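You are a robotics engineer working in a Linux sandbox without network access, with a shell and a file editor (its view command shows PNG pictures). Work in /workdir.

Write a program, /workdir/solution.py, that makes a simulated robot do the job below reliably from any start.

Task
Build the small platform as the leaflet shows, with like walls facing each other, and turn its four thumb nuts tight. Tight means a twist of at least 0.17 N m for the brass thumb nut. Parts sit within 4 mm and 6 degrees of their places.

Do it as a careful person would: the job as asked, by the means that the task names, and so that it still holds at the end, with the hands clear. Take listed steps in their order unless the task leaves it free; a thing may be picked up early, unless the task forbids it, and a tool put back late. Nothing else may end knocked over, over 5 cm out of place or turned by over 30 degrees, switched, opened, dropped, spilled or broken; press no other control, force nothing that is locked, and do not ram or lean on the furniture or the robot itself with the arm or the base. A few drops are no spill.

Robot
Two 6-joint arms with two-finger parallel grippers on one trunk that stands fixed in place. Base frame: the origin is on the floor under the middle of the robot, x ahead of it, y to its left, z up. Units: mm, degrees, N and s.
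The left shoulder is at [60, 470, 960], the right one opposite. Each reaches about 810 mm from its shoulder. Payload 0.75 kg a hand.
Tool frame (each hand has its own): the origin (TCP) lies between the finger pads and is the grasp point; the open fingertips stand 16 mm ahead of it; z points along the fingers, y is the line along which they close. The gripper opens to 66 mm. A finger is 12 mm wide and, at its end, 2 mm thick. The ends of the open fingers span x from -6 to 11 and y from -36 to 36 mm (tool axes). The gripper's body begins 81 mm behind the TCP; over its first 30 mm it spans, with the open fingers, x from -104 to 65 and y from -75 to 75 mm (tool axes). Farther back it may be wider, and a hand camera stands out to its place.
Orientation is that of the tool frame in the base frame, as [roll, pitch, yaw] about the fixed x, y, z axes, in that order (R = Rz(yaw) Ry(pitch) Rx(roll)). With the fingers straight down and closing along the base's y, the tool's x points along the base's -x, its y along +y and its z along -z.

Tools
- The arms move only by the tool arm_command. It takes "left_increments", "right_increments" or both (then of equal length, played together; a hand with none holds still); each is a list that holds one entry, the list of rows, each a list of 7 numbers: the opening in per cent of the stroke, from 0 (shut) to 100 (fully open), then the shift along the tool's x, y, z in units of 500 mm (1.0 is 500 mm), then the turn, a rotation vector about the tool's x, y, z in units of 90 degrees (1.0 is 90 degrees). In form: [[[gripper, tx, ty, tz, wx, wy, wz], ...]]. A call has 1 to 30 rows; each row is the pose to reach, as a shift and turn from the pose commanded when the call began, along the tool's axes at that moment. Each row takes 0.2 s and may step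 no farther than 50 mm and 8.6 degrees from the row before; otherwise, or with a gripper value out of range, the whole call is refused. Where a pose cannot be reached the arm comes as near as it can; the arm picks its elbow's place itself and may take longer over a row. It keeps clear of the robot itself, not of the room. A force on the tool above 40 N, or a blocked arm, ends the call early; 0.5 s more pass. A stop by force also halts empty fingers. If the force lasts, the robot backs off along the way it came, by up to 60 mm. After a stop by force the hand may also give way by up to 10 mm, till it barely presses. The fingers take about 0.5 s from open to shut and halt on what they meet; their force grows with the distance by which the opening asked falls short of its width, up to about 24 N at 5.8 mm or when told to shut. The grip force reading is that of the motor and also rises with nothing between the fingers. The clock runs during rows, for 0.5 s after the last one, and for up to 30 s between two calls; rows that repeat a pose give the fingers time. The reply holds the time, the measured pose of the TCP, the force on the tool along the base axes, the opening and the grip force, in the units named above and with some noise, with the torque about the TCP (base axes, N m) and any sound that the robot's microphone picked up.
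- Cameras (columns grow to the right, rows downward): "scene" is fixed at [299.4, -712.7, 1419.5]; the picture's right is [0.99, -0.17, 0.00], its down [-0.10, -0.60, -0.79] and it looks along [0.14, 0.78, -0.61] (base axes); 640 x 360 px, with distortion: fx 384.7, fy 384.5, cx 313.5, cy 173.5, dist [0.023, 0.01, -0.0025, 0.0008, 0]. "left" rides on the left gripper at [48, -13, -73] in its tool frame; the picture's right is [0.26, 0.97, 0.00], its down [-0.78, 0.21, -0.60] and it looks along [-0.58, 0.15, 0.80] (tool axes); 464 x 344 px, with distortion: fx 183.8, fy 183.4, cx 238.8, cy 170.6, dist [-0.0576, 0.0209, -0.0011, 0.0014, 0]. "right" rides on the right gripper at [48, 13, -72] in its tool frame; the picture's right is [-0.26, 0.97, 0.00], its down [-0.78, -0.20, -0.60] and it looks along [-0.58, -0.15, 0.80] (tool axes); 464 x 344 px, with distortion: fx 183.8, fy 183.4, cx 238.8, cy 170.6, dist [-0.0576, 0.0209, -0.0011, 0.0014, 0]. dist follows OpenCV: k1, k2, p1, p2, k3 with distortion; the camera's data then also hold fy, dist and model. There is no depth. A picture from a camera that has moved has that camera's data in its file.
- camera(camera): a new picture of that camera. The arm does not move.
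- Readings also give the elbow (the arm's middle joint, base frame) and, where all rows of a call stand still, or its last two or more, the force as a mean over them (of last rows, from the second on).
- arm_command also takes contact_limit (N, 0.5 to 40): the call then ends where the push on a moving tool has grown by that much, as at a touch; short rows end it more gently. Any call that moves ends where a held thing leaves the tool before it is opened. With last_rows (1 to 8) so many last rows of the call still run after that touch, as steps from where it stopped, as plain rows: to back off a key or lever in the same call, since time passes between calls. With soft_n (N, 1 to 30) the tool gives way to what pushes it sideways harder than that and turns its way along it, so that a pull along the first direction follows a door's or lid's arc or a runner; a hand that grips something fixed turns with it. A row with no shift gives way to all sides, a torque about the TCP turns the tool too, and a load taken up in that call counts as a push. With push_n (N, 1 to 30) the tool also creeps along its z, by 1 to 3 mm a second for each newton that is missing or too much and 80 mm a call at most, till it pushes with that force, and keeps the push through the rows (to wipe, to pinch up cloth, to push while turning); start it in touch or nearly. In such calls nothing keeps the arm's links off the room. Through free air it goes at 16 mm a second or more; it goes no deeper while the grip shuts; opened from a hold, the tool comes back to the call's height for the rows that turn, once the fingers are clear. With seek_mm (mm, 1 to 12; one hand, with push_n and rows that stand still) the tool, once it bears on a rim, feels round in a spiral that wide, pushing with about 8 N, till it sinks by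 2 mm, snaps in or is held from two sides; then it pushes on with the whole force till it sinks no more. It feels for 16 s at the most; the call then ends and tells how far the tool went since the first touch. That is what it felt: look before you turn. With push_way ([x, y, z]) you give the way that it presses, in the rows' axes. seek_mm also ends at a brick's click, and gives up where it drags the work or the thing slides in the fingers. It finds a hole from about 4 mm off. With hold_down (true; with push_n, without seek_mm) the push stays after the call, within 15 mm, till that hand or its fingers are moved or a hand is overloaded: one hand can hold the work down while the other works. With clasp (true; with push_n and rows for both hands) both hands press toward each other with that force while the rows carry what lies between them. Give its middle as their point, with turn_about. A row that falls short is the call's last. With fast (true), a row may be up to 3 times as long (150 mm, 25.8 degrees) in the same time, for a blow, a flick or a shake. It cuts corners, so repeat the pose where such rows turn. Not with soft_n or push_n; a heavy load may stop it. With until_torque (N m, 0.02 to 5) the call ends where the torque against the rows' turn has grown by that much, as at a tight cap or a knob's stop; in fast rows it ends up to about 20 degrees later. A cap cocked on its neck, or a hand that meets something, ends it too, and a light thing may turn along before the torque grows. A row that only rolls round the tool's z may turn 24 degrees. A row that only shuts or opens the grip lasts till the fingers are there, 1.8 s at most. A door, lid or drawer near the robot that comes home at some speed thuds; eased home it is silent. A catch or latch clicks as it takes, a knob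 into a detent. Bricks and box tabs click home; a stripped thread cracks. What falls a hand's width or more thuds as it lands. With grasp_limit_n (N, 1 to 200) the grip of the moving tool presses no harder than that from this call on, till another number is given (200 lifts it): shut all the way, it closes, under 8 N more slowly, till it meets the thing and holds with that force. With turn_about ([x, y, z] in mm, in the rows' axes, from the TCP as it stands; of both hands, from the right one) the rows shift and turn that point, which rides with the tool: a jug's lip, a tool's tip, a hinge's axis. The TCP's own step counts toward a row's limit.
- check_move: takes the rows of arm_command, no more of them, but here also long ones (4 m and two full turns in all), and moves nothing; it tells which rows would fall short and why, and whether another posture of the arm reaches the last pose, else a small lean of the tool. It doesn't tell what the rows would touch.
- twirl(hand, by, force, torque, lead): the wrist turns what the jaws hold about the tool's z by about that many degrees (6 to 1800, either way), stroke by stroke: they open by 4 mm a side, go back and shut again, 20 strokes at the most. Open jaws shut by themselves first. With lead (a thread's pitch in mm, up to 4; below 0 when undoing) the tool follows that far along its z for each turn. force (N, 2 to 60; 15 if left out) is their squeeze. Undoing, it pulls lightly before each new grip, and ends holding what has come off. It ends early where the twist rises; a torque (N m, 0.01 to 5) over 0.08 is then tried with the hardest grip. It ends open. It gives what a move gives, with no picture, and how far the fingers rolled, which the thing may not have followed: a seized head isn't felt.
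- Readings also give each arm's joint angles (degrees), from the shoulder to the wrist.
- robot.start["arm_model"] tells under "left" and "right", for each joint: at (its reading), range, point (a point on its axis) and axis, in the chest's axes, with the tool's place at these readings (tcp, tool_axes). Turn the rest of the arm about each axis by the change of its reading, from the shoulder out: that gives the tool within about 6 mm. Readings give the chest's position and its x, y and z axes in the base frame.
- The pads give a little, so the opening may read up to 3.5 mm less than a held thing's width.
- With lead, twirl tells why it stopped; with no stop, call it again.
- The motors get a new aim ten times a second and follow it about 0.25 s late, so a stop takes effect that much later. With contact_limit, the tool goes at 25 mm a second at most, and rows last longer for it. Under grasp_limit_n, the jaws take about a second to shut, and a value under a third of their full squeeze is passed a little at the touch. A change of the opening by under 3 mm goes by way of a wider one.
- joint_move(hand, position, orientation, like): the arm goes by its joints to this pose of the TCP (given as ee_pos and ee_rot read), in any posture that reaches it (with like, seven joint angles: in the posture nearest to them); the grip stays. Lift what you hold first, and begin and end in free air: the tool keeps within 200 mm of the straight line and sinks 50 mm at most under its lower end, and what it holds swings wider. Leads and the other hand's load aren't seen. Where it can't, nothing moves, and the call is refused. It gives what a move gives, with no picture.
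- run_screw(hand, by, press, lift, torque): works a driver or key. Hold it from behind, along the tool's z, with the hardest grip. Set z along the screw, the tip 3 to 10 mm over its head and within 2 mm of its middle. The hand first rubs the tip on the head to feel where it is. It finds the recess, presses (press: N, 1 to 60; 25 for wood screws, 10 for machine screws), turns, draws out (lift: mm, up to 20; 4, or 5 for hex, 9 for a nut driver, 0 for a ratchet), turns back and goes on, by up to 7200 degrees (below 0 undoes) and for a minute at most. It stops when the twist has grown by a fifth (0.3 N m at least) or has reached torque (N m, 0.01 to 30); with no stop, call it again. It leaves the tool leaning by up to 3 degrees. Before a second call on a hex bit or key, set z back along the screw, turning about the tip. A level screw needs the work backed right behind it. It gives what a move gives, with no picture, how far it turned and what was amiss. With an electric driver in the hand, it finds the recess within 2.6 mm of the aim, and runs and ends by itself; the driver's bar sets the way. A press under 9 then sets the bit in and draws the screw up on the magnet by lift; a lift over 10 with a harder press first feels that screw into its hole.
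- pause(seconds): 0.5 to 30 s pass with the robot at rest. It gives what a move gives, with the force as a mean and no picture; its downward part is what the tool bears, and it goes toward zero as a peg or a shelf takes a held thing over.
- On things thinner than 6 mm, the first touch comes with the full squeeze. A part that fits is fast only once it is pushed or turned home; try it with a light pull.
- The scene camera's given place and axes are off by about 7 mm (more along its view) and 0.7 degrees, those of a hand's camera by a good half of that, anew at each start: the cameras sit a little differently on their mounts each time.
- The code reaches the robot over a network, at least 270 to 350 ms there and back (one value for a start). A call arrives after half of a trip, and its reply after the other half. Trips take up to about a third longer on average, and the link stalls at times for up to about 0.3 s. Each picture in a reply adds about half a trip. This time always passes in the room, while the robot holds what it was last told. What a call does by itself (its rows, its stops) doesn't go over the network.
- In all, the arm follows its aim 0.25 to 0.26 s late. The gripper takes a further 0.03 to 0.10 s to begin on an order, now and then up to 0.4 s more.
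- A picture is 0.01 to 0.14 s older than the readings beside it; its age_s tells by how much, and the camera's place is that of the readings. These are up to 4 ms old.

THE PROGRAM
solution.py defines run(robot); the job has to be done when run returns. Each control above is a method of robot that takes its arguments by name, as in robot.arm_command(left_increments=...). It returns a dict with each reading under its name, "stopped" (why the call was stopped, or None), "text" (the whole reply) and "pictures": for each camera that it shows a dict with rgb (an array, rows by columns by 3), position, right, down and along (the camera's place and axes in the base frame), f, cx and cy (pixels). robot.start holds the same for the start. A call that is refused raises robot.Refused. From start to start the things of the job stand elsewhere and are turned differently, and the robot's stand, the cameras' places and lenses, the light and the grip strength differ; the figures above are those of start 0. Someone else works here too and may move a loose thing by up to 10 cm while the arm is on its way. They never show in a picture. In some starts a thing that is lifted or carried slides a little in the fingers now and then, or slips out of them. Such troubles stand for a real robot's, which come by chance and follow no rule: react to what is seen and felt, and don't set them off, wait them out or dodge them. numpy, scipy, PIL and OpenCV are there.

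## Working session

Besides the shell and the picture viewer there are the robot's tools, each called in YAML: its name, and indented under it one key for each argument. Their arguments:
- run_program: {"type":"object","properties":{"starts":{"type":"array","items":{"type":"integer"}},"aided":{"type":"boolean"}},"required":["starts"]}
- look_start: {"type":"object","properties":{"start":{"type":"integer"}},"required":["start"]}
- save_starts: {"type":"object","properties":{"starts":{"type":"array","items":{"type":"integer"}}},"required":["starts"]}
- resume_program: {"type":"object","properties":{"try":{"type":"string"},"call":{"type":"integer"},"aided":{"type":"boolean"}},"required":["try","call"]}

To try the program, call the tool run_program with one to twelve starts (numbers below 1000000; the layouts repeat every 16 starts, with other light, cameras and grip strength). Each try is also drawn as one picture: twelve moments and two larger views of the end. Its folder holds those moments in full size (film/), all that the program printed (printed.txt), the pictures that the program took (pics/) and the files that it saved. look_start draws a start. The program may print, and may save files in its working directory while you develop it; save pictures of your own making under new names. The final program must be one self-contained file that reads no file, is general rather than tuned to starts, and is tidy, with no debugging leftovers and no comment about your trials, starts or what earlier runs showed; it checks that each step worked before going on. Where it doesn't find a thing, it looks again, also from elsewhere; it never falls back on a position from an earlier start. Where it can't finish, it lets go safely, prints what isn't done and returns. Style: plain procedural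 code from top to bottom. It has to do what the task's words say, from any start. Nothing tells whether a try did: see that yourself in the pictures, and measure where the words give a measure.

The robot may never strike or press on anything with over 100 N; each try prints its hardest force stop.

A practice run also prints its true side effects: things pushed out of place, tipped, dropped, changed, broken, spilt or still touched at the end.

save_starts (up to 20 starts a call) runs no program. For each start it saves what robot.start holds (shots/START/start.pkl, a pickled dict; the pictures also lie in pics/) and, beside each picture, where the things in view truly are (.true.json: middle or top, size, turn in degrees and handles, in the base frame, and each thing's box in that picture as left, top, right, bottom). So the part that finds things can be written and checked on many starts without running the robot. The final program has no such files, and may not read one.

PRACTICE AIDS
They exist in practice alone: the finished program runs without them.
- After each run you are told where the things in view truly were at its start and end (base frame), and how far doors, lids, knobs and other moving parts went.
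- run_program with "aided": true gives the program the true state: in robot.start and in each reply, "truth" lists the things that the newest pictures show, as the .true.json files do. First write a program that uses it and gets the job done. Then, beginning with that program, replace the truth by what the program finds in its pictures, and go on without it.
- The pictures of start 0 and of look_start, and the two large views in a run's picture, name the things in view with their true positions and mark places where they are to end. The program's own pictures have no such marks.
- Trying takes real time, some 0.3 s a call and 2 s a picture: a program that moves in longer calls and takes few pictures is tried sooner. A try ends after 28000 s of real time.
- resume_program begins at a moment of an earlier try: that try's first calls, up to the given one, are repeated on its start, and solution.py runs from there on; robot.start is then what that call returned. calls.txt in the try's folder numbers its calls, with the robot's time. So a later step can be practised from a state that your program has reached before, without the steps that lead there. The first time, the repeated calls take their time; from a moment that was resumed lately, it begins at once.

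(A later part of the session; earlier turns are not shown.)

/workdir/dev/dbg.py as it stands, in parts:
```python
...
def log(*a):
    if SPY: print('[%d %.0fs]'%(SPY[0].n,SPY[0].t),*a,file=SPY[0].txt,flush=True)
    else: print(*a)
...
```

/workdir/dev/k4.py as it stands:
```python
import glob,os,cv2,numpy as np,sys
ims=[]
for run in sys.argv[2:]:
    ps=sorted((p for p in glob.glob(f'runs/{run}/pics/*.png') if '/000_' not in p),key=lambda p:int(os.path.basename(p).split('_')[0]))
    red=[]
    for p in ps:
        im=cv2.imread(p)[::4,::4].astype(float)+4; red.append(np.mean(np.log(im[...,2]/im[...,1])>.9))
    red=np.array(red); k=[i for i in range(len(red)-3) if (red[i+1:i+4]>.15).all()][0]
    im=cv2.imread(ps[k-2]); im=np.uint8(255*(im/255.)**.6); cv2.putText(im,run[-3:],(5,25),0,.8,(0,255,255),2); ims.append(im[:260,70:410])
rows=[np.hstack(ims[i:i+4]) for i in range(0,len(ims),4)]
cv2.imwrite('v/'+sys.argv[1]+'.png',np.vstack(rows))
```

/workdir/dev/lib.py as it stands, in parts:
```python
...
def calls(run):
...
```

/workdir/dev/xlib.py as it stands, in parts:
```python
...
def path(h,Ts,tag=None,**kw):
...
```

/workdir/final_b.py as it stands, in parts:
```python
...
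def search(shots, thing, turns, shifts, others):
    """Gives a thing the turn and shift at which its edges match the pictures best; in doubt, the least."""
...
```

```bash
cd /workdir; cat > dev/k6.py <<'EOF'
exec(open('/workdir/dev/lib.py').read())
import re
rows=[]
for f in sorted(glob.glob('runs/0[23][0-9]_start*/log.txt')):
    run=f.split('/')[1]
    if run[:3] not in('028','029','032','033','034','035','036') or not os.path.exists(f'runs/{run}/log.pkl'): continue
    nuts=[]
    for l in open(f):
        if l[0]!='[': continue
        n=int(l[1:].split()[0])
        if '] tighten' in l: nuts.append({'n0':n,'yaw':[],'tw':[],'at':None})
        if not nuts: continue
        if ']   nut ' in l:
            m=re.search(r'y(-?\d+) t',l)
            if m: nuts[-1]['yaw'].append(int(m.group(1))); nuts[-1]['at']=np.array([float(x) for x in re.search(r'nut [0-9.]+ \[([^\]]*)\]',l).group(1).split()])
        if 'twists' in l: nuts[-1]['tw'].append([float(x) for x in re.search(r'twists \[([^\]]*)\]',l).group(1).split()]); nuts[-1]['n1']=n
    if not nuts: continue
    cs=calls(run); out=[]
    for n in nuts:
        if len(n['tw'])<2 or len(n['tw'])>12: continue
        tr=[(c['n'],t) for c in cs for t in c['r'].get('truth',[]) if 'nut' in t['name'] and np.linalg.norm((n['at']-t['centre'])[:2])<15 and 860<t['centre'][2]<871]
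        after=[t for k,t in tr if k>n['n1']+2]
        if not after: continue
        tw=np.array(n['tw']); peaks=np.sort(tw,1)[:,-2:].mean(1); k=len(tw)
        y0=n['yaw'][0]; seq=[(y0-y+90)%360-90 for y in n['yaw'][-k:]+[after[0]['yaw'],after[-1]['yaw']]]
        out.append((round(sorted(peaks)[-2],2),[int(s) for s in seq]))
    if out: rows.append((np.mean([o[0] for o in out]),run,out))
for m,run,out in sorted(rows): print('%.2f'%m,run[:3]+'_'+run[9:],' | '.join(' '.join(map(str,o[1])) for o in out))
EOF
python3 dev/k6.py
```

```text
0.21 028_38 -4 16 20 22 23 23 24 25 20 | 10 17 18 19 20 20 21 21 20 | 1 16 16 17 18 18 19 19 20 | 17 21 22 23 23 24 24 25 25
0.24 035_83 10 18 19 17 | 10 22 22 23 22 | 25 31 32 33 34 35 | 69 82 83 84 85 85 86 86
0.24 028_43 0 17 21 24 | 3 23 24 27 | -31 -21 -20 -20 | 75 82 83 83
0.25 032_61 9 20 21 24 | 52 76 78 83 | 81 84 85 86 91 | 11 23 27 28 28
0.26 032_54 13 23 25 20 | 64 79 80 76 | 7 20 24 25 23 | 20 23 24 24
0.26 028_32 42 53 54 58
0.26 036_90 13 26 28 30 | 79 89 90 89 | -5 19 21 21 | 23 27 28 28
0.27 029_46 10 26 28 23 | 13 21 22 20 | 68 81 82 83 82 | 29 38 40 40
0.27 029_48 3 30 31 33 | 17 30 31 15 | 61 75 82 82 | 16 24 25 25
0.27 032_49 216 222 224 221 | 16 26 27 26 | 59 77 85 83
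0.28 033_66 69 79 80 92 | 63 77 78 79 82 | 20 23 25 27 | 77 86 87 87
0.28 029_45 1 22 23 22 | 0 19 20 23 | 18 27 28 30 | 71 83 85 85
0.29 028_33 -12 18 27 30 | 79 88 89 91 | 5 22 24 27 | 18 31 33 33
0.29 032_53 10 23 27 29 | 7 18 22 26 | 19 32 34 33 | 71 83 87 87
0.30 032_63 24 48 56 54 | 5 27 28 28 | 2 26 27 26 | 13 27 28 28
0.30 035_81 21 29 31 30 | 9 26 27 24 | 13 28 29 28 | 17 24 25 25
0.30 034_79 8 25 26 26 | -34 -20 -19 -18 | 10 24 25 28 | 22 28 29 29
0.30 034_76 7 26 27 28 | 67 82 85 83 | 16 28 29 28 | 11 26 27 27
0.31 032_52 18 30 31 28 | 5 21 25 24 | -1 25 26 24 | 19 26 27 27
0.31 029_39 26 27 28 29 | 8 22 29 28 | 18 32 33 30 | 64 85 86 86
0.31 032_59 64 84 87 84 | 17 24 27 23 | 8 22 23 22 | 14 24 25 25
0.31 032_62 15 27 30 25 | 61 86 87 82 | 12 23 26 23 | 15 26 27 27
0.32 029_40 63 82 84 87 | 1 18 26 30 | 57 69 71 71 | 74 88 89 89
0.32 034_78 16 28 29 32 | 21 41 42 47 | 9 32 33 31 | 17 25 27 27
0.32 033_73 9 28 29 31 | 10 27 29 29 | -2 16 22 24 | 77 89 90 90
0.32 029_42 18 46 47 45 | 72 84 86 85 | 15 28 30 28 | 18 27 28 28
0.32 032_57 69 84 86 93 | 22 32 34 37 | 1 17 24 27 | 17 31 33 33
0.33 029_36 8 27 28 28 | 12 28 29 30 | 1 25 27 28 | 74 86 90 90
0.33 033_72 11 40 42 43 | 7 28 29 31 | -8 14 23 24 29 | 6 32 34 34
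0.33 029_47 64 83 87 89 | 1 28 29 31 | 8 25 26 30 | 22 33 34 34
0.33 033_71 34 46 47 48 | 25 26 28 29 | 2 24 29 31 | 86 90 92 92
0.33 035_100 10 26 28 29 | 21 28 29 30 | 72 89 90 88 | 15 26 27 27
0.33 035_91 68 90 91 89 | -4 14 22 22 | 20 30 31 32 | 13 30 31 31
0.34 029_44 56 84 86 88 | 14 29 30 33 | 16 26 27 31 | 23 34 35 35
0.35 035_92 2 26 27 27 | 48 71 72 77 | -18 -6 -4 -4 | 23 30 31 31
0.35 035_85 15 26 27 30 | 19 29 31 33 | 69 82 85 89 | 74 89 92 92
0.36 032_51 9 31 32 31 | 17 28 29 28 | 10 26 27 28 | 18 30 31 31
0.36 032_55 70 87 88 88 | 26 29 30 31 | 19 28 29 30 | 82 91 93 93
```

```bash
cd /workdir; python3 - <<'EOF'
import glob,os
ps=sorted((p for p in glob.glob('runs/048_start136/pics/*.png') if '/000_' not in p),key=lambda p:int(os.path.basename(p).split('_')[0]))
print(len(ps)); print(''.join(os.path.basename(p).split('_')[1][0] for p in ps))
L=[l.split() for l in open('runs/048_start136/calls.txt')]
s=''.join({'camera':'C','arm_command':'a','joint_move':'j','pause':'p'}[l[3]] for l in L if len(l)>3)
for i in range(0,len(s),100): print(i, s[:i].count('C'), s[i:i+100])
EOF
```

```text
320
lllllllrrrrrrrrrrrrrllllllrrrrrrrrrrrrrrrrrrrrrrrrrrrrrrrrlllllllllllrrlllllllllrrrrrrllllllrrrrrrrrrrrrrrrrrrrrrrrrrrrrrrrrrrrrrrrrrrrrrrrrrrrlllllllllllllllllllllllllllllllllllllllllllllllllllllrrrrrrllllllllllllllllrrrrrrrrrrrrrrrrrrrrllllllllllrrrrrrrrrrlllllllllllllllllllllllrrrrrrrrrrrrrlllllllllllllrrrrrrrrrrrrr
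0 0 pjpjaaCaCaCaCaCaCaCaaCaCaCaCaCaCaCaCaCaCaCaCaCaaCaCaCaCaCaCaajCaaaaCaCajCaaaaaaaCaaCajCaaaaaCaCajCaa
100 36 aCaaCajCaaaaaaaCaCajCaaaCaaCaCaaaaaaaaaCaCaCajCaaaaaCaCajCaaaaCaCaaaaaCaaaCaCaCaajCaaaaaCaCajCaaaaaC
200 63 aCaaaaaCaCaaaCaCaCaajCaaaaaaaaaCajaaaaCaCaCaCaCaCaCaCaCaaCaCaCaCaCaCaaCaCaCaCaCaCaaCaCaCaCaCaCaaCaCa
300 100 CaCaCaCaCaaCaCaCaCaCajCaaaaaaCaCajCaaaCaaCajCaaaaaCaCajCaaaCaaCajCaaaaaCaCajCaaaaaaaaCaCaaaaaCaCaaaC
400 131 aCaCajCaaaaaCaCajCaaaaaCaCaaaaaCaaaCaCaCaajCaaaaaCaCajCaaaaaCaCaaaaCaaaCaCaCajCaaaaCaCajCaaaaaaaaaCa
500 158 CaaaaCaaaCaCaCajCaaaaaCaCajCaaaaaCaCaaaaCaaaCaCaCajCaaaaaCaCajCaCajCaCajCaaaaaCaCajCaaaaaCaCaaCaaaaC
600 188 aCaCaCaCaCaCaCaCaaCaCaCaCaCaCaaCaCaCaCaCaCajCaaaaaCaCajCaaaaCaCaaaaCaaaCaCaCaajCaaaaCaCajCaaaaaaaCaC
700 224 aCaaaCaCaCajCaaaaaCaCajCaaaaaCaCaCaaaCaCaCaajCaaaaaCaCajCaaaaaCaCaCaaaCaCaCaajCaaaaaCaCajCaaaaaCaCaC
800 255 aaaCaCaCaajCaaaaaaaaaCaCajCaaaaaaaCaCaCaaaCaCaCaCaaaaaaaaaaCaaaaaCaaaaCaaaaCaaaaCaaaaCaaaaaaaaaaaaaa
900 275 aaaaaaaCaaaaaaaaaaaaaaaaaaaaCaaaaaaaaaaaCaaaaaaaaaaaCaCaCaaCaaaaaaaaaaCaaaaaCaaaaaCaaaaaCaaaaCaaaaaa
1000 287 aaaaaaaaaaaaaaaaCaaaaaaaaaaaaaaaaaaaaaCaaaaaaaaaaaaaaaaaaaaaaCaaaaaaaaaaaaaCaaaaaaaaaaaaaCaCaCaaCaaa
1100 295 aaaaaaaCaaaaaCaaaaCaaaaCaaaaCaaaaCaaaaaaaaaaaaaaaaaaaaaaCaaaaaaaaaaaaaaaaaaaaaCaaaaaaaaaaaCaaaaaaaaa
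1200 304 aaaCaCaCaaCaaaaaaaaaaCaaaaaaCaaaaCaaaaaaCaaaaCaaaaaaCaaaaaaaaaaaaaaaaaaaaaaaaCaaaaaaaaaaaaaaaaaaaaaa
1300 315 aaaaCaaaaaaaaaaaaaCaaaaaaaaaaaCaCaCaaa
```

```bash
cd /workdir; python3 - <<'EOF'
import glob,os,cv2,numpy as np
ps=sorted((p for p in glob.glob('runs/048_start136/pics/*.png') if '/000_' not in p),key=lambda p:int(os.path.basename(p).split('_')[0]))
ims=[]
for k in list(range(173,189)):
    im=cv2.imread(ps[k]); im=np.ascontiguousarray(np.uint8(255*(im/255.)**.6)[:250,80:400]); cv2.putText(im,str(k),(5,25),0,.8,(0,255,255),2); ims.append(im)
cv2.imwrite('v/p136.png',np.vstack([np.hstack(ims[i:i+4]) for i in range(0,len(ims),4)]))
EOF
```

```text
(no output)
```

View /workdir/v/p136.png

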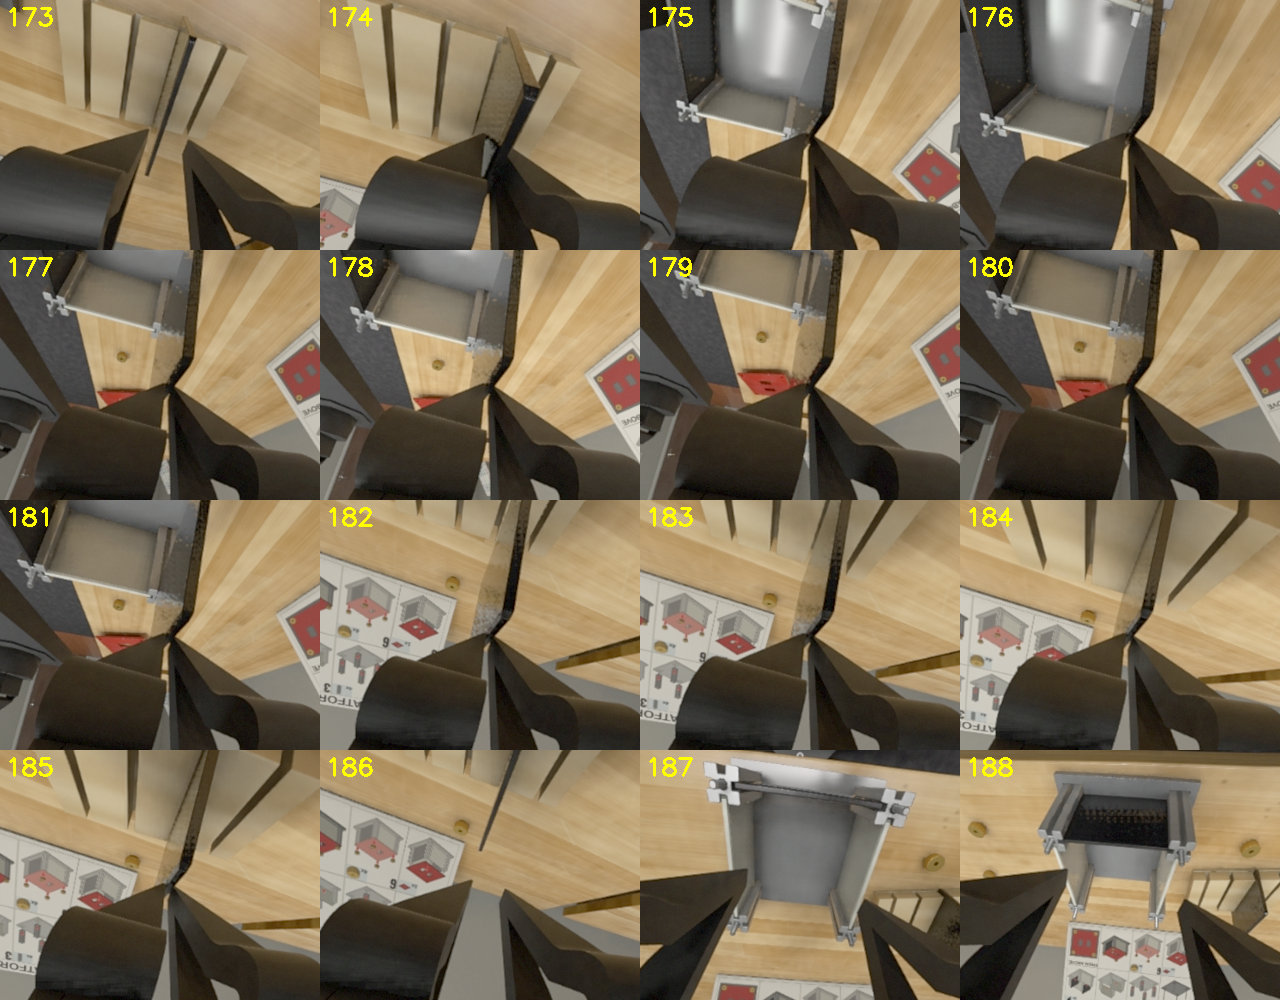

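run_program:
  starts: [137,138,139,140,201,202,203,204,205,206,208,211]

```text
start 137: the program ran to its end; ended at 2132 s after 1153 calls; force stops 0; side effects: none; picture: runs/049_start137/film.png
truly, at the start (base frame, mm): platform base middle [386.0, 65.0, 805.0], turned 106.0 degrees; slotted post middle [557.0, -198.0, 790.0], turned 131.0 degrees; slotted post middle [519.0, -91.0, 790.0], turned -142.0 degrees; slotted post middle [434.0, -76.0, 790.0], turned 82.0 degrees; slotted post middle [405.0, -122.0, 790.0], turned 176.0 degrees; white wall panel middle [414.0, 397.0, 795.0], turned -18.0 degrees; black wall panel middle [402.0, 358.0, 795.0], turned -18.0 degrees; black wall panel middle [377.0, 282.0, 795.0], turned -18.0 degrees; white wall panel middle [390.0, 320.0, 795.0], turned -18.0 degrees; top plate middle [345.0, -339.0, 759.0], turned -81.0 degrees; brass thumb nut middle [271.0, 208.0, 748.0], turned -91.0 degrees; brass thumb nut middle [526.0, 212.0, 748.0], turned 154.0 degrees; brass thumb nut middle [480.0, -177.0, 748.0], turned 92.0 degrees; brass thumb nut middle [327.0, -146.0, 748.0], turned -57.0 degrees; plate rest middle [345.0, -339.0, 748.0], turned -81.0 degrees; panel rack middle [396.0, 339.0, 755.0], turned -108.0 degrees
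truly, at the end (base frame, mm): platform base middle [286.0, 22.0, 805.0], turned 167.0 degrees; slotted post middle [236.0, 103.0, 800.0], turned 167.0 degrees; slotted post middle [367.0, 72.0, 800.0], turned -103.0 degrees; slotted post middle [205.0, -28.0, 800.0], turned 166.0 degrees; white wall panel middle [271.0, -44.0, 801.0], turned -13.0 degrees; black wall panel middle [221.0, 37.0, 801.0], turned -103.0 degrees; white wall panel middle [302.0, 88.0, 801.0], turned -13.0 degrees; top plate middle [286.0, 23.0, 853.0], turned -13.0 degrees; brass thumb nut middle [236.0, 104.0, 864.0], turned 177.0 degrees; brass thumb nut middle [367.0, 73.0, 864.0], turned 134.0 degrees; brass thumb nut middle [205.0, -28.0, 864.0], turned 97.0 degrees; brass thumb nut middle [337.0, -59.0, 864.0], turned -87.0 degrees; plate rest middle [345.0, -339.0, 748.0], turned -81.0 degrees; panel rack middle [396.0, 339.0, 755.0], turned -108.0 degrees
Setback: the nut is not where it was.
Setback: the right arm was stopped: stopped in row 7 (right hand): the held thing left the tool; the commanded pose is now the measured one.
Done. Twist on the nuts, N m: 0.30, 0.31, 0.34, 0.32

start 138: the program ran to its end; ended at 2270 s after 1319 calls; force stops 0; side effects: none; picture: runs/049_start138/film.png
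truly, at the start (base frame, mm): platform base middle [471.0, 108.0, 805.0], turned -89.0 degrees; slotted post middle [313.0, -75.0, 790.0], turned 133.0 degrees; slotted post middle [451.0, -62.0, 790.0], turned 59.0 degrees; slotted post middle [629.0, 73.0, 790.0], turned 163.0 degrees; slotted post middle [400.0, -112.0, 790.0], turned -129.0 degrees; white wall panel middle [412.0, 441.0, 795.0], turned 1.0 degrees; black wall panel middle [413.0, 401.0, 795.0], turned 1.0 degrees; black wall panel middle [415.0, 321.0, 795.0], turned 1.0 degrees; white wall panel middle [414.0, 361.0, 795.0], turned 1.0 degrees; top plate middle [536.0, -292.0, 759.0], turned -95.0 degrees; brass thumb nut middle [309.0, 187.0, 748.0], turned 164.0 degrees; brass thumb nut middle [578.0, 281.0, 748.0], turned 46.0 degrees; brass thumb nut middle [559.0, -25.0, 748.0], turned -108.0 degrees; brass thumb nut middle [333.0, -184.0, 748.0], turned 119.0 degrees; panel rack middle [413.0, 381.0, 755.0], turned -89.0 degrees
truly, at the end (base frame, mm): platform base middle [332.0, 49.0, 805.0], turned -100.0 degrees; slotted post middle [254.0, -5.0, 800.0], turned 170.0 degrees; slotted post middle [387.0, -30.0, 800.0], turned 80.0 degrees; slotted post middle [411.0, 103.0, 800.0], turned 81.0 degrees; slotted post middle [278.0, 127.0, 800.0], turned -100.0 degrees; white wall panel middle [345.0, 115.0, 801.0], turned -10.0 degrees; black wall panel middle [266.0, 60.0, 801.0], turned -101.0 degrees; white wall panel middle [320.0, -17.0, 801.0], turned -10.0 degrees; top plate middle [333.0, 49.0, 853.0], turned -10.0 degrees; brass thumb nut middle [278.0, 127.0, 864.0], turned 163.0 degrees; brass thumb nut middle [411.0, 103.0, 864.0], turned 34.0 degrees; brass thumb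 nut middle [387.0, -30.0, 864.0], turned -141.0 degrees; brass thumb nut middle [254.0, -5.0, 864.0], turned 136.0 degrees; panel rack middle [413.0, 381.0, 755.0], turned -89.0 degrees; plate rest middle [536.0, -292.0, 748.0], turned -95.0 degrees
Done. Twist on the nuts, N m: 0.23, 0.22, 0.23, 0.24

start 139: the program ran to its end; ended at 2055 s after 1049 calls; force stops 0; side effects: none; picture: runs/049_start139/film.png
truly, at the start (base frame, mm): platform base middle [365.0, 150.0, 805.0], turned -3.0 degrees; slotted post middle [426.0, -137.0, 790.0], turned 134.0 degrees; slotted post middle [511.0, 40.0, 790.0], turned -24.0 degrees; slotted post middle [613.0, 123.0, 790.0], turned -83.0 degrees; slotted post middle [390.0, -74.0, 790.0], turned 32.0 degrees; white wall panel middle [516.0, 406.0, 795.0], turned -3.0 degrees; black wall panel middle [514.0, 367.0, 795.0], turned -3.0 degrees; black wall panel middle [510.0, 287.0, 795.0], turned -3.0 degrees; white wall panel middle [512.0, 327.0, 795.0], turned -3.0 degrees; top plate middle [401.0, -318.0, 759.0], turned -109.0 degrees; brass thumb nut middle [288.0, 468.0, 748.0], turned 168.0 degrees; brass thumb nut middle [513.0, 520.0, 748.0], turned 52.0 degrees; brass thumb nut middle [317.0, 3.0, 748.0], turned -10.0 degrees; brass thumb nut middle [368.0, 7.0, 748.0], turned -114.0 degrees; panel rack middle [513.0, 347.0, 755.0], turned -93.0 degrees
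truly, at the end (base frame, mm): platform base middle [358.0, 158.0, 805.0], turned -2.0 degrees; slotted post middle [288.0, 94.0, 800.0], turned 179.0 degrees; slotted post middle [429.0, 223.0, 800.0], turned -3.0 degrees; slotted post middle [423.0, 88.0, 800.0], turned 178.0 degrees; slotted post middle [294.0, 228.0, 800.0], turned -2.0 degrees; white wall panel middle [356.0, 91.0, 801.0], turned -2.0 degrees; black wall panel middle [426.0, 156.0, 801.0], turned -92.0 degrees; black wall panel middle [292.0, 161.0, 801.0], turned -93.0 degrees; white wall panel middle [361.0, 225.0, 801.0], turned -2.0 degrees; top plate middle [360.0, 159.0, 853.0], turned 178.0 degrees; brass thumb nut middle [288.0, 94.0, 864.0], turned -19.0 degrees; brass thumb nut middle [429.0, 223.0, 864.0], turned 85.0 degrees; brass thumb nut middle [294.0, 229.0, 864.0], turned -72.0 degrees; brass thumb nut middle [423.0, 88.0, 864.0], turned -179.0 degrees; plate rest middle [401.0, -318.0, 748.0], turned -109.0 degrees; panel rack middle [513.0, 347.0, 755.0], turned -93.0 degrees
Setback: the nut is not in the fingers.
Setback: the nut is not in the fingers.
Done. Twist on the nuts, N m: 0.24, 0.25, 0.26, 0.28

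start 140: the program ran to its end; ended at 2437 s after 1220 calls; force stops 0; side effects: none; picture: runs/049_start140/film.png
truly, at the start (base frame, mm): platform base middle [490.0, 90.0, 805.0], turned -88.0 degrees; slotted post middle [513.0, -73.0, 790.0], turned -133.0 degrees; slotted post middle [385.0, -63.0, 790.0], turned 176.0 degrees; slotted post middle [365.0, 251.0, 790.0], turned -143.0 degrees; slotted post middle [677.0, -118.0, 790.0], turned 0.0 degrees; white wall panel middle [549.0, 390.0, 795.0], turned 16.0 degrees; black wall panel middle [560.0, 352.0, 795.0], turned 16.0 degrees; black wall panel middle [582.0, 275.0, 795.0], turned 16.0 degrees; white wall panel middle [571.0, 314.0, 795.0], turned 16.0 degrees; top plate middle [496.0, -273.0, 759.0], turned -118.0 degrees; brass thumb nut middle [454.0, 281.0, 748.0], turned 102.0 degrees; brass thumb nut middle [496.0, 505.0, 748.0], turned -111.0 degrees; brass thumb nut middle [452.0, -129.0, 748.0], turned -141.0 degrees; brass thumb nut middle [643.0, 47.0, 748.0], turned 114.0 degrees; plate rest middle [496.0, -273.0, 748.0], turned -118.0 degrees; panel rack middle [565.0, 333.0, 755.0], turned -74.0 degrees
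truly, at the end (base frame, mm): platform base middle [378.0, 30.0, 805.0], turned -101.0 degrees; slotted post middle [431.0, -49.0, 800.0], turned -100.0 degrees; slotted post middle [298.0, -23.0, 800.0], turned 169.0 degrees; slotted post middle [457.0, 83.0, 800.0], turned -101.0 degrees; slotted post middle [324.0, 109.0, 800.0], turned 79.0 degrees; white wall panel middle [365.0, -37.0, 801.0], turned -11.0 degrees; black wall panel middle [444.0, 18.0, 801.0], turned -101.0 degrees; black wall panel middle [311.0, 43.0, 801.0], turned -101.0 degrees; white wall panel middle [390.0, 97.0, 801.0], turned -11.0 degrees; top plate middle [377.0, 30.0, 853.0], turned -11.0 degrees; brass thumb nut middle [298.0, -23.0, 864.0], turned 8.0 degrees; brass thumb nut middle [324.0, 109.0, 864.0], turned 107.0 degrees; brass thumb nut middle [431.0, -49.0, 864.0], turned -146.0 degrees; brass thumb nut middle [457.0, 83.0, 864.0], turned -91.0 degrees; plate rest middle [496.0, -273.0, 748.0], turned -118.0 degrees; panel rack middle [565.0, 333.0, 755.0], turned -74.0 degrees
Setback: the right arm was stopped: stopped in row 10 (right hand): the held thing left the tool; the commanded pose is now the measured one.
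Setback: the left arm was stopped: stopped in row 19 (left hand): the held thing left the tool; the commanded pose is now the measured one.
Done. Twist on the nuts, N m: 0.33, 0.27, 0.30, 0.27

start 201: the program ran to its end; ended at 1954 s after 1036 calls; force stops 0; side effects: none; picture: runs/049_start201/film.png
truly, at the start (base frame, mm): platform base middle [386.0, 65.0, 805.0], turned 106.0 degrees; slotted post middle [557.0, -198.0, 790.0], turned 131.0 degrees; slotted post middle [519.0, -91.0, 790.0], turned -142.0 degrees; slotted post middle [434.0, -76.0, 790.0], turned 82.0 degrees; slotted post middle [405.0, -122.0, 790.0], turned 176.0 degrees; white wall panel middle [414.0, 397.0, 795.0], turned -18.0 degrees; black wall panel middle [402.0, 358.0, 795.0], turned -18.0 degrees; black wall panel middle [377.0, 282.0, 795.0], turned -18.0 degrees; white wall panel middle [390.0, 320.0, 795.0], turned -18.0 degrees; top plate middle [345.0, -339.0, 759.0], turned -81.0 degrees; brass thumb nut middle [271.0, 208.0, 748.0], turned -91.0 degrees; brass thumb nut middle [526.0, 212.0, 748.0], turned 154.0 degrees; brass thumb nut middle [480.0, -177.0, 748.0], turned 92.0 degrees; brass thumb nut middle [327.0, -146.0, 748.0], turned -57.0 degrees; panel rack middle [396.0, 339.0, 755.0], turned -108.0 degrees
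truly, at the end (base frame, mm): platform base middle [299.0, 62.0, 805.0], turned 148.0 degrees; slotted post middle [392.0, 83.0, 800.0], turned 149.0 degrees; slotted post middle [277.0, 155.0, 800.0], turned -120.0 degrees; slotted post middle [206.0, 40.0, 800.0], turned -32.0 degrees; slotted post middle [321.0, -31.0, 800.0], turned 149.0 degrees; white wall panel middle [335.0, 119.0, 801.0], turned -32.0 degrees; black wall panel middle [356.0, 26.0, 801.0], turned -122.0 degrees; white wall panel middle [263.0, 4.0, 801.0], turned -32.0 degrees; top plate middle [299.0, 61.0, 853.0], turned -32.0 degrees; brass thumb nut middle [392.0, 83.0, 864.0], turned -118.0 degrees; brass thumb nut middle [277.0, 155.0, 864.0], turned 126.0 degrees; brass thumb nut middle [320.0, -31.0, 864.0], turned 90.0 degrees; brass thumb nut middle [206.0, 40.0, 864.0], turned -62.0 degrees; plate rest middle [345.0, -339.0, 748.0], turned -81.0 degrees
Done. Twist on the nuts, N m: 0.26, 0.24, 0.30, 0.26

start 202: the program ran to its end; ended at 2295 s after 1254 calls; force stops 0; side effects: none; picture: runs/049_start202/film.png
truly, at the start (base frame, mm): platform base middle [471.0, 108.0, 805.0], turned -89.0 degrees; slotted post middle [313.0, -75.0, 790.0], turned 133.0 degrees; slotted post middle [451.0, -62.0, 790.0], turned 59.0 degrees; slotted post middle [629.0, 73.0, 790.0], turned 163.0 degrees; slotted post middle [400.0, -112.0, 790.0], turned -129.0 degrees; white wall panel middle [412.0, 441.0, 795.0], turned 1.0 degrees; black wall panel middle [413.0, 401.0, 795.0], turned 1.0 degrees; black wall panel middle [415.0, 321.0, 795.0], turned 1.0 degrees; white wall panel middle [414.0, 361.0, 795.0], turned 1.0 degrees; top plate middle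 [536.0, -292.0, 759.0], turned -95.0 degrees; brass thumb nut middle [309.0, 187.0, 748.0], turned 164.0 degrees; brass thumb nut middle [578.0, 281.0, 748.0], turned 46.0 degrees; brass thumb nut middle [559.0, -25.0, 748.0], turned -108.0 degrees; brass thumb nut middle [333.0, -184.0, 748.0], turned 119.0 degrees; panel rack middle [413.0, 381.0, 755.0], turned -89.0 degrees
truly, at the end (base frame, mm): platform base middle [338.0, 65.0, 805.0], turned -105.0 degrees; slotted post middle [291.0, 148.0, 800.0], turned 75.0 degrees; slotted post middle [256.0, 18.0, 800.0], turned 74.0 degrees; slotted post middle [421.0, 112.0, 800.0], turned 74.0 degrees; slotted post middle [386.0, -18.0, 800.0], turned -104.0 degrees; white wall panel middle [320.0, 0.0, 801.0], turned -15.0 degrees; black wall panel middle [274.0, 82.0, 801.0], turned -105.0 degrees; white wall panel middle [356.0, 130.0, 801.0], turned -15.0 degrees; top plate middle [338.0, 64.0, 853.0], turned -15.0 degrees; brass thumb nut middle [291.0, 148.0, 864.0], turned -178.0 degrees; brass thumb nut middle [421.0, 112.0, 864.0], turned 8.0 degrees; brass thumb nut middle [386.0, -18.0, 864.0], turned -147.0 degrees; brass thumb nut middle [255.0, 18.0, 864.0], turned 144.0 degrees; panel rack middle [413.0, 381.0, 755.0], turned -89.0 degrees; plate rest middle [536.0, -292.0, 748.0], turned -95.0 degrees
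Setback: the right arm was stopped: stopped in row 7 (right hand): the held thing left the tool; the commanded pose is now the measured one.
Done. Twist on the nuts, N m: 0.22, 0.27, 0.23, 0.23

start 203: the program ran to its end; ended at 3236 s after 1556 calls; force stops 0; side effects: none; picture: runs/049_start203/film.png
truly, at the start (base frame, mm): platform base middle [365.0, 150.0, 805.0], turned -3.0 degrees; slotted post middle [426.0, -137.0, 790.0], turned 134.0 degrees; slotted post middle [511.0, 40.0, 790.0], turned -24.0 degrees; slotted post middle [613.0, 123.0, 790.0], turned -83.0 degrees; slotted post middle [390.0, -74.0, 790.0], turned 32.0 degrees; white wall panel middle [516.0, 406.0, 795.0], turned -3.0 degrees; black wall panel middle [514.0, 367.0, 795.0], turned -3.0 degrees; black wall panel middle [510.0, 287.0, 795.0], turned -3.0 degrees; white wall panel middle [512.0, 327.0, 795.0], turned -3.0 degrees; top plate middle [401.0, -318.0, 759.0], turned -109.0 degrees; brass thumb nut middle [288.0, 468.0, 748.0], turned 168.0 degrees; brass thumb nut middle [513.0, 520.0, 748.0], turned 52.0 degrees; brass thumb nut middle [317.0, 3.0, 748.0], turned -10.0 degrees; brass thumb nut middle [368.0, 7.0, 748.0], turned -114.0 degrees; panel rack middle [513.0, 347.0, 755.0], turned -93.0 degrees
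truly, at the end (base frame, mm): platform base middle [359.0, 159.0, 805.0], turned -6.0 degrees; slotted post middle [285.0, 99.0, 800.0], turned 174.0 degrees; slotted post middle [300.0, 233.0, 800.0], turned -96.0 degrees; slotted post middle [420.0, 85.0, 800.0], turned -7.0 degrees; slotted post middle [434.0, 219.0, 800.0], turned 174.0 degrees; white wall panel middle [366.0, 226.0, 801.0], turned -6.0 degrees; black wall panel middle [293.0, 166.0, 801.0], turned -96.0 degrees; black wall panel middle [427.0, 152.0, 801.0], turned -96.0 degrees; white wall panel middle [353.0, 91.0, 801.0], turned -6.0 degrees; top plate middle [360.0, 160.0, 853.0], turned 174.0 degrees; brass thumb nut middle [285.0, 99.0, 864.0], turned 58.0 degrees; brass thumb nut middle [299.0, 233.0, 864.0], turned -49.0 degrees; brass thumb nut middle [419.0, 85.0, 864.0], turned 174.0 degrees; brass thumb nut middle [434.0, 219.0, 864.0], turned -69.0 degrees; plate rest middle [401.0, -318.0, 748.0], turned -109.0 degrees; panel rack middle [513.0, 347.0, 755.0], turned -93.0 degrees
Setback: the left arm was stopped: stopped in row 19 (left hand): the held thing left the tool; the commanded pose is now the measured one.
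Setback: the left arm was stopped: stopped in row 14 (left hand): the held thing left the tool; the commanded pose is now the measured one.
Setback: something is in the left hand's way.
Setback: something is in the left hand's way.
Setback: the left arm was stopped: stopped in row 9 (left hand): the held thing left the tool; the commanded pose is now the measured one.
Setback: the right arm was stopped: stopped in row 8 (right hand): the held thing left the tool; the commanded pose is now the measured one.
Setback: the left arm was stopped: stopped in row 13 (left hand): the held thing left the tool; the commanded pose is now the measured one.
Done. Twist on the nuts, N m: 0.23, 0.27, 0.26, 0.33

start 204: the program ran to its end; ended at 2102 s after 1102 calls; force stops 0; side effects: none; picture: runs/049_start204/film.png
truly, at the start (base frame, mm): platform base middle [490.0, 90.0, 805.0], turned -88.0 degrees; slotted post middle [513.0, -73.0, 790.0], turned -133.0 degrees; slotted post middle [385.0, -63.0, 790.0], turned 176.0 degrees; slotted post middle [365.0, 251.0, 790.0], turned -143.0 degrees; slotted post middle [677.0, -118.0, 790.0], turned 0.0 degrees; white wall panel middle [549.0, 390.0, 795.0], turned 16.0 degrees; black wall panel middle [560.0, 352.0, 795.0], turned 16.0 degrees; black wall panel middle [582.0, 275.0, 795.0], turned 16.0 degrees; white wall panel middle [571.0, 314.0, 795.0], turned 16.0 degrees; top plate middle [496.0, -273.0, 759.0], turned -118.0 degrees; brass thumb nut middle [454.0, 281.0, 748.0], turned 102.0 degrees; brass thumb nut middle [452.0, -129.0, 748.0], turned -141.0 degrees; brass thumb nut middle [643.0, 47.0, 748.0], turned 114.0 degrees; panel rack middle [565.0, 333.0, 755.0], turned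 -74.0 degrees
truly, at the end (base frame, mm): platform base middle [389.0, 32.0, 805.0], turned -123.0 degrees; slotted post middle [409.0, -62.0, 800.0], turned -123.0 degrees; slotted post middle [296.0, 11.0, 800.0], turned 147.0 degrees; slotted post middle [482.0, 52.0, 800.0], turned -122.0 degrees; slotted post middle [369.0, 125.0, 800.0], turned 57.0 degrees; white wall panel middle [352.0, -26.0, 801.0], turned -33.0 degrees; black wall panel middle [447.0, -4.0, 801.0], turned -123.0 degrees; black wall panel middle [334.0, 69.0, 801.0], turned -123.0 degrees; white wall panel middle [425.0, 89.0, 801.0], turned -33.0 degrees; top plate middle [389.0, 31.0, 853.0], turned -33.0 degrees; brass thumb nut middle [482.0, 52.0, 864.0], turned 29.0 degrees; brass thumb nut middle [296.0, 12.0, 864.0], turned 178.0 degrees; brass thumb nut middle [409.0, -61.0, 864.0], turned 148.0 degrees; brass thumb nut middle [369.0, 125.0, 864.0], turned -102.0 degrees; plate rest middle [496.0, -273.0, 748.0], turned -118.0 degrees; panel rack middle [565.0, 333.0, 755.0], turned -74.0 degrees
Done. Twist on the nuts, N m: 0.31, 0.38, 0.36, 0.37

start 205: the program ran to its end; ended at 2282 s after 1153 calls; force stops 0; side effects: none; picture: runs/049_start205/film.png
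truly, at the start (base frame, mm): platform base middle [505.0, -5.0, 805.0], turned 180.0 degrees; slotted post middle [480.0, -211.0, 790.0], turned -89.0 degrees; slotted post middle [678.0, 56.0, 790.0], turned -178.0 degrees; slotted post middle [565.0, -148.0, 790.0], turned 55.0 degrees; slotted post middle [319.0, -222.0, 790.0], turned -122.0 degrees; white wall panel middle [571.0, 257.0, 795.0], turned 30.0 degrees; black wall panel middle [591.0, 222.0, 795.0], turned 30.0 degrees; black wall panel middle [631.0, 153.0, 795.0], turned 30.0 degrees; white wall panel middle [611.0, 188.0, 795.0], turned 30.0 degrees; top plate middle [486.0, -386.0, 759.0], turned -71.0 degrees; brass thumb nut middle [383.0, 163.0, 748.0], turned -166.0 degrees; brass thumb nut middle [351.0, 371.0, 748.0], turned 72.0 degrees; brass thumb nut middle [525.0, -197.0, 748.0], turned 177.0 degrees; brass thumb nut middle [600.0, -210.0, 748.0], turned 98.0 degrees; panel rack middle [601.0, 205.0, 755.0], turned -60.0 degrees
truly, at the end (base frame, mm): platform base middle [371.0, 6.0, 805.0], turned 173.0 degrees; slotted post middle [430.0, -70.0, 800.0], turned -7.0 degrees; slotted post middle [446.0, 64.0, 800.0], turned 83.0 degrees; slotted post middle [312.0, 81.0, 800.0], turned 83.0 degrees; slotted post middle [295.0, -53.0, 800.0], turned -98.0 degrees; white wall panel middle [380.0, 72.0, 801.0], turned -7.0 degrees; white wall panel middle [362.0, -62.0, 801.0], turned -7.0 degrees; top plate middle [370.0, 5.0, 853.0], turned -7.0 degrees; brass thumb nut middle [446.0, 64.0, 864.0], turned 149.0 degrees; brass thumb nut middle [312.0, 81.0, 864.0], turned -22.0 degrees; brass thumb nut middle [296.0, -53.0, 864.0], turned -147.0 degrees; brass thumb nut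 middle [430.0, -70.0, 864.0], turned 125.0 degrees; plate rest middle [486.0, -386.0, 748.0], turned -71.0 degrees
Setback: the nut is not in the fingers.
Done. Twist on the nuts, N m: 0.30, 0.33, 0.31, 0.34

start 206: the program ran to its end; ended at 2370 s after 1237 calls; force stops 0; side effects: none; picture: runs/049_start206/film.png
truly, at the start (base frame, mm): platform base middle [476.0, 174.0, 805.0], turned -96.0 degrees; slotted post middle [273.0, -132.0, 790.0], turned -12.0 degrees; slotted post middle [563.0, -37.0, 790.0], turned 25.0 degrees; slotted post middle [493.0, 37.0, 790.0], turned -60.0 degrees; slotted post middle [396.0, -18.0, 790.0], turned -119.0 degrees; white wall panel middle [417.0, 490.0, 795.0], turned 35.0 degrees; black wall panel middle [441.0, 458.0, 795.0], turned 35.0 degrees; black wall panel middle [487.0, 392.0, 795.0], turned 35.0 degrees; white wall panel middle [464.0, 425.0, 795.0], turned 35.0 degrees; top plate middle [489.0, -278.0, 759.0], turned -96.0 degrees; brass thumb nut middle [643.0, 418.0, 748.0], turned 73.0 degrees; brass thumb nut middle [329.0, 357.0, 748.0], turned -130.0 degrees; brass thumb nut middle [329.0, -139.0, 748.0], turned -152.0 degrees; brass thumb nut middle [432.0, -146.0, 748.0], turned -107.0 degrees; panel rack middle [452.0, 441.0, 755.0], turned -55.0 degrees; leaflet middle [724.0, 116.0, 873.0], turned -85.0 degrees
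truly, at the end (base frame, mm): platform base middle [315.0, 93.0, 805.0], turned -9.0 degrees; slotted post middle [392.0, 149.0, 800.0], turned 82.0 degrees; slotted post middle [238.0, 37.0, 800.0], turned 81.0 degrees; slotted post middle [259.0, 170.0, 800.0], turned -99.0 degrees; slotted post middle [371.0, 15.0, 800.0], turned 171.0 degrees; white wall panel middle [304.0, 26.0, 801.0], turned -9.0 degrees; white wall panel middle [326.0, 159.0, 801.0], turned -10.0 degrees; top plate middle [315.0, 93.0, 853.0], turned -9.0 degrees; brass thumb nut middle [392.0, 149.0, 864.0], turned 0.0 degrees; brass thumb nut middle [259.0, 170.0, 864.0], turned 134.0 degrees; brass thumb nut middle [238.0, 37.0, 864.0], turned 137.0 degrees; brass thumb nut middle [371.0, 16.0, 864.0], turned -165.0 degrees; panel rack middle [452.0, 442.0, 755.0], turned -55.0 degrees; plate rest middle [489.0, -278.0, 748.0], turned -96.0 degrees
Setback: the right arm was stopped: stopped in row 13 (right hand): the held thing left the tool; the commanded pose is now the measured one.
Setback: the right arm was stopped: stopped in row 7 (right hand): the held thing left the tool; the commanded pose is now the measured one.
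Done. Twist on the nuts, N m: 0.26, 0.24, 0.24, 0.28

start 208: the program ran to its end; ended at 2127 s after 1129 calls; force stops 0; side effects: none; picture: runs/049_start208/film.png
truly, at the start (base frame, mm): platform base middle [629.0, 114.0, 805.0], turned 162.0 degrees; slotted post middle [703.0, -185.0, 790.0], turned 110.0 degrees; slotted post middle [462.0, -140.0, 790.0], turned 53.0 degrees; slotted post middle [384.0, -180.0, 790.0], turned 93.0 degrees; slotted post middle [464.0, -2.0, 790.0], turned -15.0 degrees; white wall panel middle [534.0, 441.0, 795.0], turned 1.0 degrees; black wall panel middle [535.0, 401.0, 795.0], turned 1.0 degrees; black wall panel middle [536.0, 321.0, 795.0], turned 1.0 degrees; white wall panel middle [536.0, 361.0, 795.0], turned 1.0 degrees; top plate middle [570.0, -277.0, 759.0], turned -88.0 degrees; brass thumb nut middle [445.0, 96.0, 748.0], turned 90.0 degrees; brass thumb nut middle [451.0, 163.0, 748.0], turned -175.0 degrees; brass thumb nut middle [540.0, -81.0, 748.0], turned 131.0 degrees; brass thumb nut middle [557.0, -146.0, 748.0], turned 67.0 degrees; panel rack middle [535.0, 381.0, 755.0], turned -89.0 degrees
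truly, at the end (base frame, mm): platform base middle [430.0, 176.0, 805.0], turned -118.0 degrees; slotted post middle [339.0, 147.0, 800.0], turned 62.0 degrees; slotted post middle [403.0, 267.0, 800.0], turned 62.0 degrees; slotted post middle [522.0, 204.0, 800.0], turned -28.0 degrees; white wall panel middle [463.0, 235.0, 801.0], turned -28.0 degrees; black wall panel middle [371.0, 206.0, 801.0], turned -118.0 degrees; black wall panel middle [490.0, 143.0, 801.0], turned -118.0 degrees; white wall panel middle [400.0, 115.0, 801.0], turned -28.0 degrees; top plate middle [431.0, 176.0, 853.0], turned -28.0 degrees; brass thumb nut middle [522.0, 204.0, 864.0], turned 75.0 degrees; brass thumb nut middle [402.0, 267.0, 864.0], turned 162.0 degrees; brass thumb nut middle [459.0, 85.0, 864.0], turned 116.0 degrees; brass thumb nut middle [339.0, 148.0, 864.0], turned 82.0 degrees; panel rack middle [535.0, 381.0, 755.0], turned -89.0 degrees
Done. Twist on the nuts, N m: 0.30, 0.31, 0.27, 0.28

start 211: the program ran to its end; ended at 2188 s after 1108 calls; force stops 0; side effects: none; picture: runs/049_start211/film.png
truly, at the start (base frame, mm): platform base middle [468.0, 16.0, 805.0], turned -94.0 degrees; slotted post middle [531.0, -173.0, 790.0], turned 3.0 degrees; slotted post middle [487.0, -117.0, 790.0], turned 44.0 degrees; slotted post middle [350.0, -306.0, 790.0], turned -78.0 degrees; slotted post middle [283.0, -86.0, 790.0], turned -30.0 degrees; white wall panel middle [407.0, 288.0, 795.0], turned -1.0 degrees; black wall panel middle [407.0, 248.0, 795.0], turned -1.0 degrees; black wall panel middle [406.0, 168.0, 795.0], turned -1.0 degrees; white wall panel middle [406.0, 208.0, 795.0], turned -1.0 degrees; top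 plate middle [570.0, -403.0, 759.0], turned -102.0 degrees; brass thumb nut middle [318.0, 55.0, 748.0], turned 41.0 degrees; brass thumb nut middle [526.0, 153.0, 748.0], turned -131.0 degrees; brass thumb nut middle [640.0, -161.0, 748.0], turned 88.0 degrees; brass thumb nut middle [591.0, -193.0, 748.0], turned 31.0 degrees; panel rack middle [407.0, 228.0, 755.0], turned -91.0 degrees; leaflet middle [743.0, 111.0, 873.0], turned -95.0 degrees
truly, at the end (base frame, mm): platform base middle [336.0, 12.0, 805.0], turned -32.0 degrees; slotted post middle [358.0, -81.0, 800.0], turned -31.0 degrees; slotted post middle [429.0, 33.0, 800.0], turned 59.0 degrees; slotted post middle [243.0, -10.0, 800.0], turned -32.0 degrees; slotted post middle [315.0, 104.0, 800.0], turned -32.0 degrees; white wall panel middle [300.0, -46.0, 801.0], turned -32.0 degrees; black wall panel middle [394.0, -24.0, 801.0], turned -122.0 degrees; white wall panel middle [372.0, 68.0, 801.0], turned -32.0 degrees; top plate middle [337.0, 12.0, 853.0], turned -32.0 degrees; brass thumb nut middle [314.0, 105.0, 864.0], turned -7.0 degrees; brass thumb nut middle [243.0, -10.0, 864.0], turned -101.0 degrees; brass thumb nut middle [429.0, 33.0, 864.0], turned 24.0 degrees; brass thumb nut middle [357.0, -81.0, 864.0], turned 29.0 degrees; panel rack middle [407.0, 229.0, 755.0], turned -91.0 degrees; plate rest middle [570.0, -403.0, 748.0], turned -102.0 degrees
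Setback: the right arm was stopped: stopped in row 8 (right hand): the held thing left the tool; the commanded pose is now the measured one.
Done. Twist on the nuts, N m: 0.31, 0.33, 0.31, 0.32
```

```bash
cd /workdir && cmp solution.py final_b.py && echo same && wc -l solution.py && python3 dev/k4.py walls049 049_start{137,138,139,140,201,202,203,204,205,206,208,211}; ls -la v/walls049.png
```

```text
same
2220 solution.py
-rw-r--r-- 1 agent agent 1504083 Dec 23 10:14 v/walls049.png
```

View /workdir/v/walls049.png

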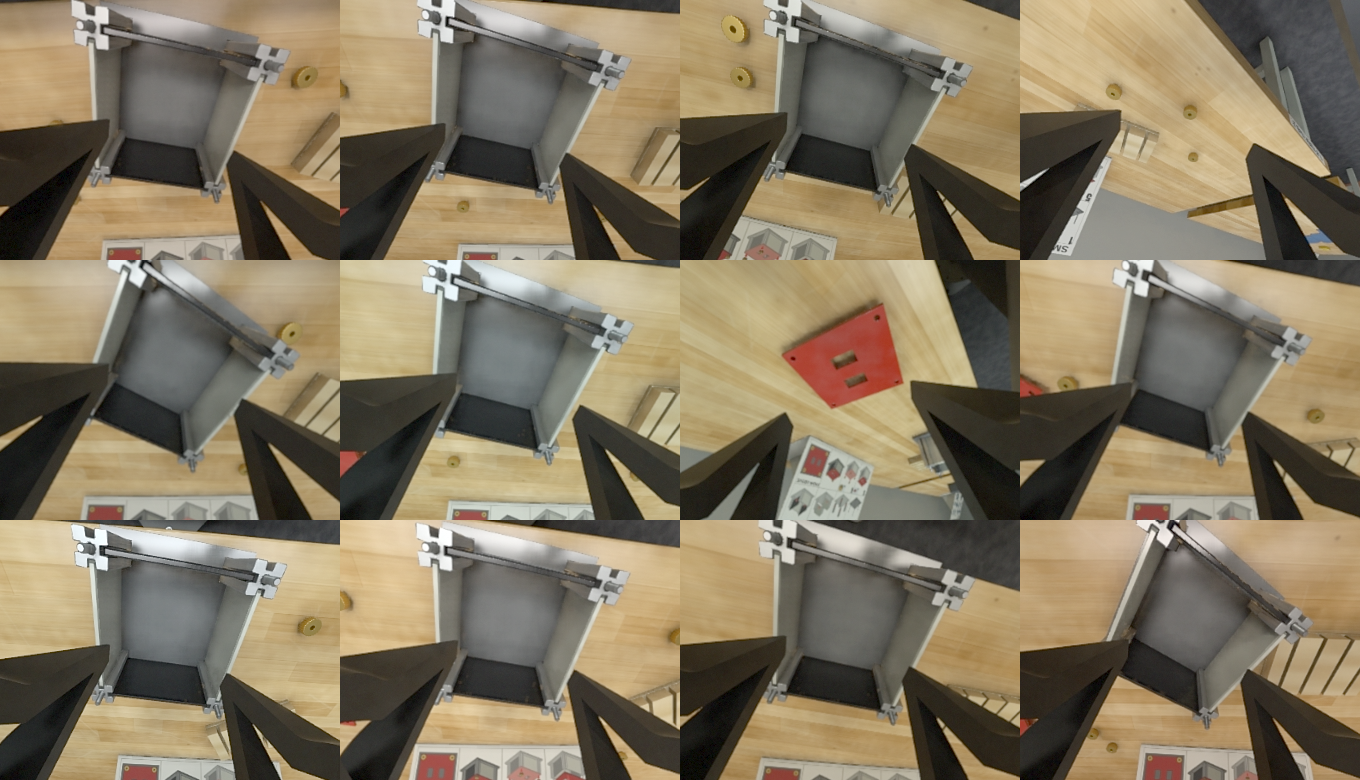

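```bash
cd /workdir && cat dev/k4.py; grep -nE "open\(|imwrite|pickle|truth|np\.save|np\.load|import " solution.py; grep -niE "#.*(trial|start [0-9]|earlier run|try [0-9])" solution.py; grep -n "print(" solution.py
```

```text
import glob,os,cv2,numpy as np,sys
ims=[]
for run in sys.argv[2:]:
    ps=sorted((p for p in glob.glob(f'runs/{run}/pics/*.png') if '/000_' not in p),key=lambda p:int(os.path.basename(p).split('_')[0]))
    red=[]
    for p in ps:
        im=cv2.imread(p)[::4,::4].astype(float)+4; red.append(np.mean(np.log(im[...,2]/im[...,1])>.9))
    red=np.array(red); k=[i for i in range(len(red)-3) if (red[i+1:i+4]>.15).all()][0]
    im=cv2.imread(ps[k-2]); im=np.uint8(255*(im/255.)**.6); cv2.putText(im,run[-3:],(5,25),0,.8,(0,255,255),2); ims.append(im[:260,70:410])
rows=[np.hstack(ims[i:i+4]) for i in range(0,len(ims),4)]
cv2.imwrite('v/'+sys.argv[1]+'.png',np.vstack(rows))
6:from contextlib import suppress
7:from itertools import product
9:import cv2
10:import numpy as np
11:from scipy.ndimage import median_filter, minimum_filter1d
12:from scipy.optimize import least_squares, linear_sum_assignment
13:from scipy.spatial.transform import Rotation
14:from scipy.stats import theilslopes
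2213:            print(f"Setback: {trouble}.")
2218:        print("Not done:", ", ".join(f"{what}: {count}" for what, count in undone(world).items()))
2220:        print("Done. Twist on the nuts, N m:", ", ".join(f"{nut['twist']:.2f}" for nut in seated(world, "nut")))
```

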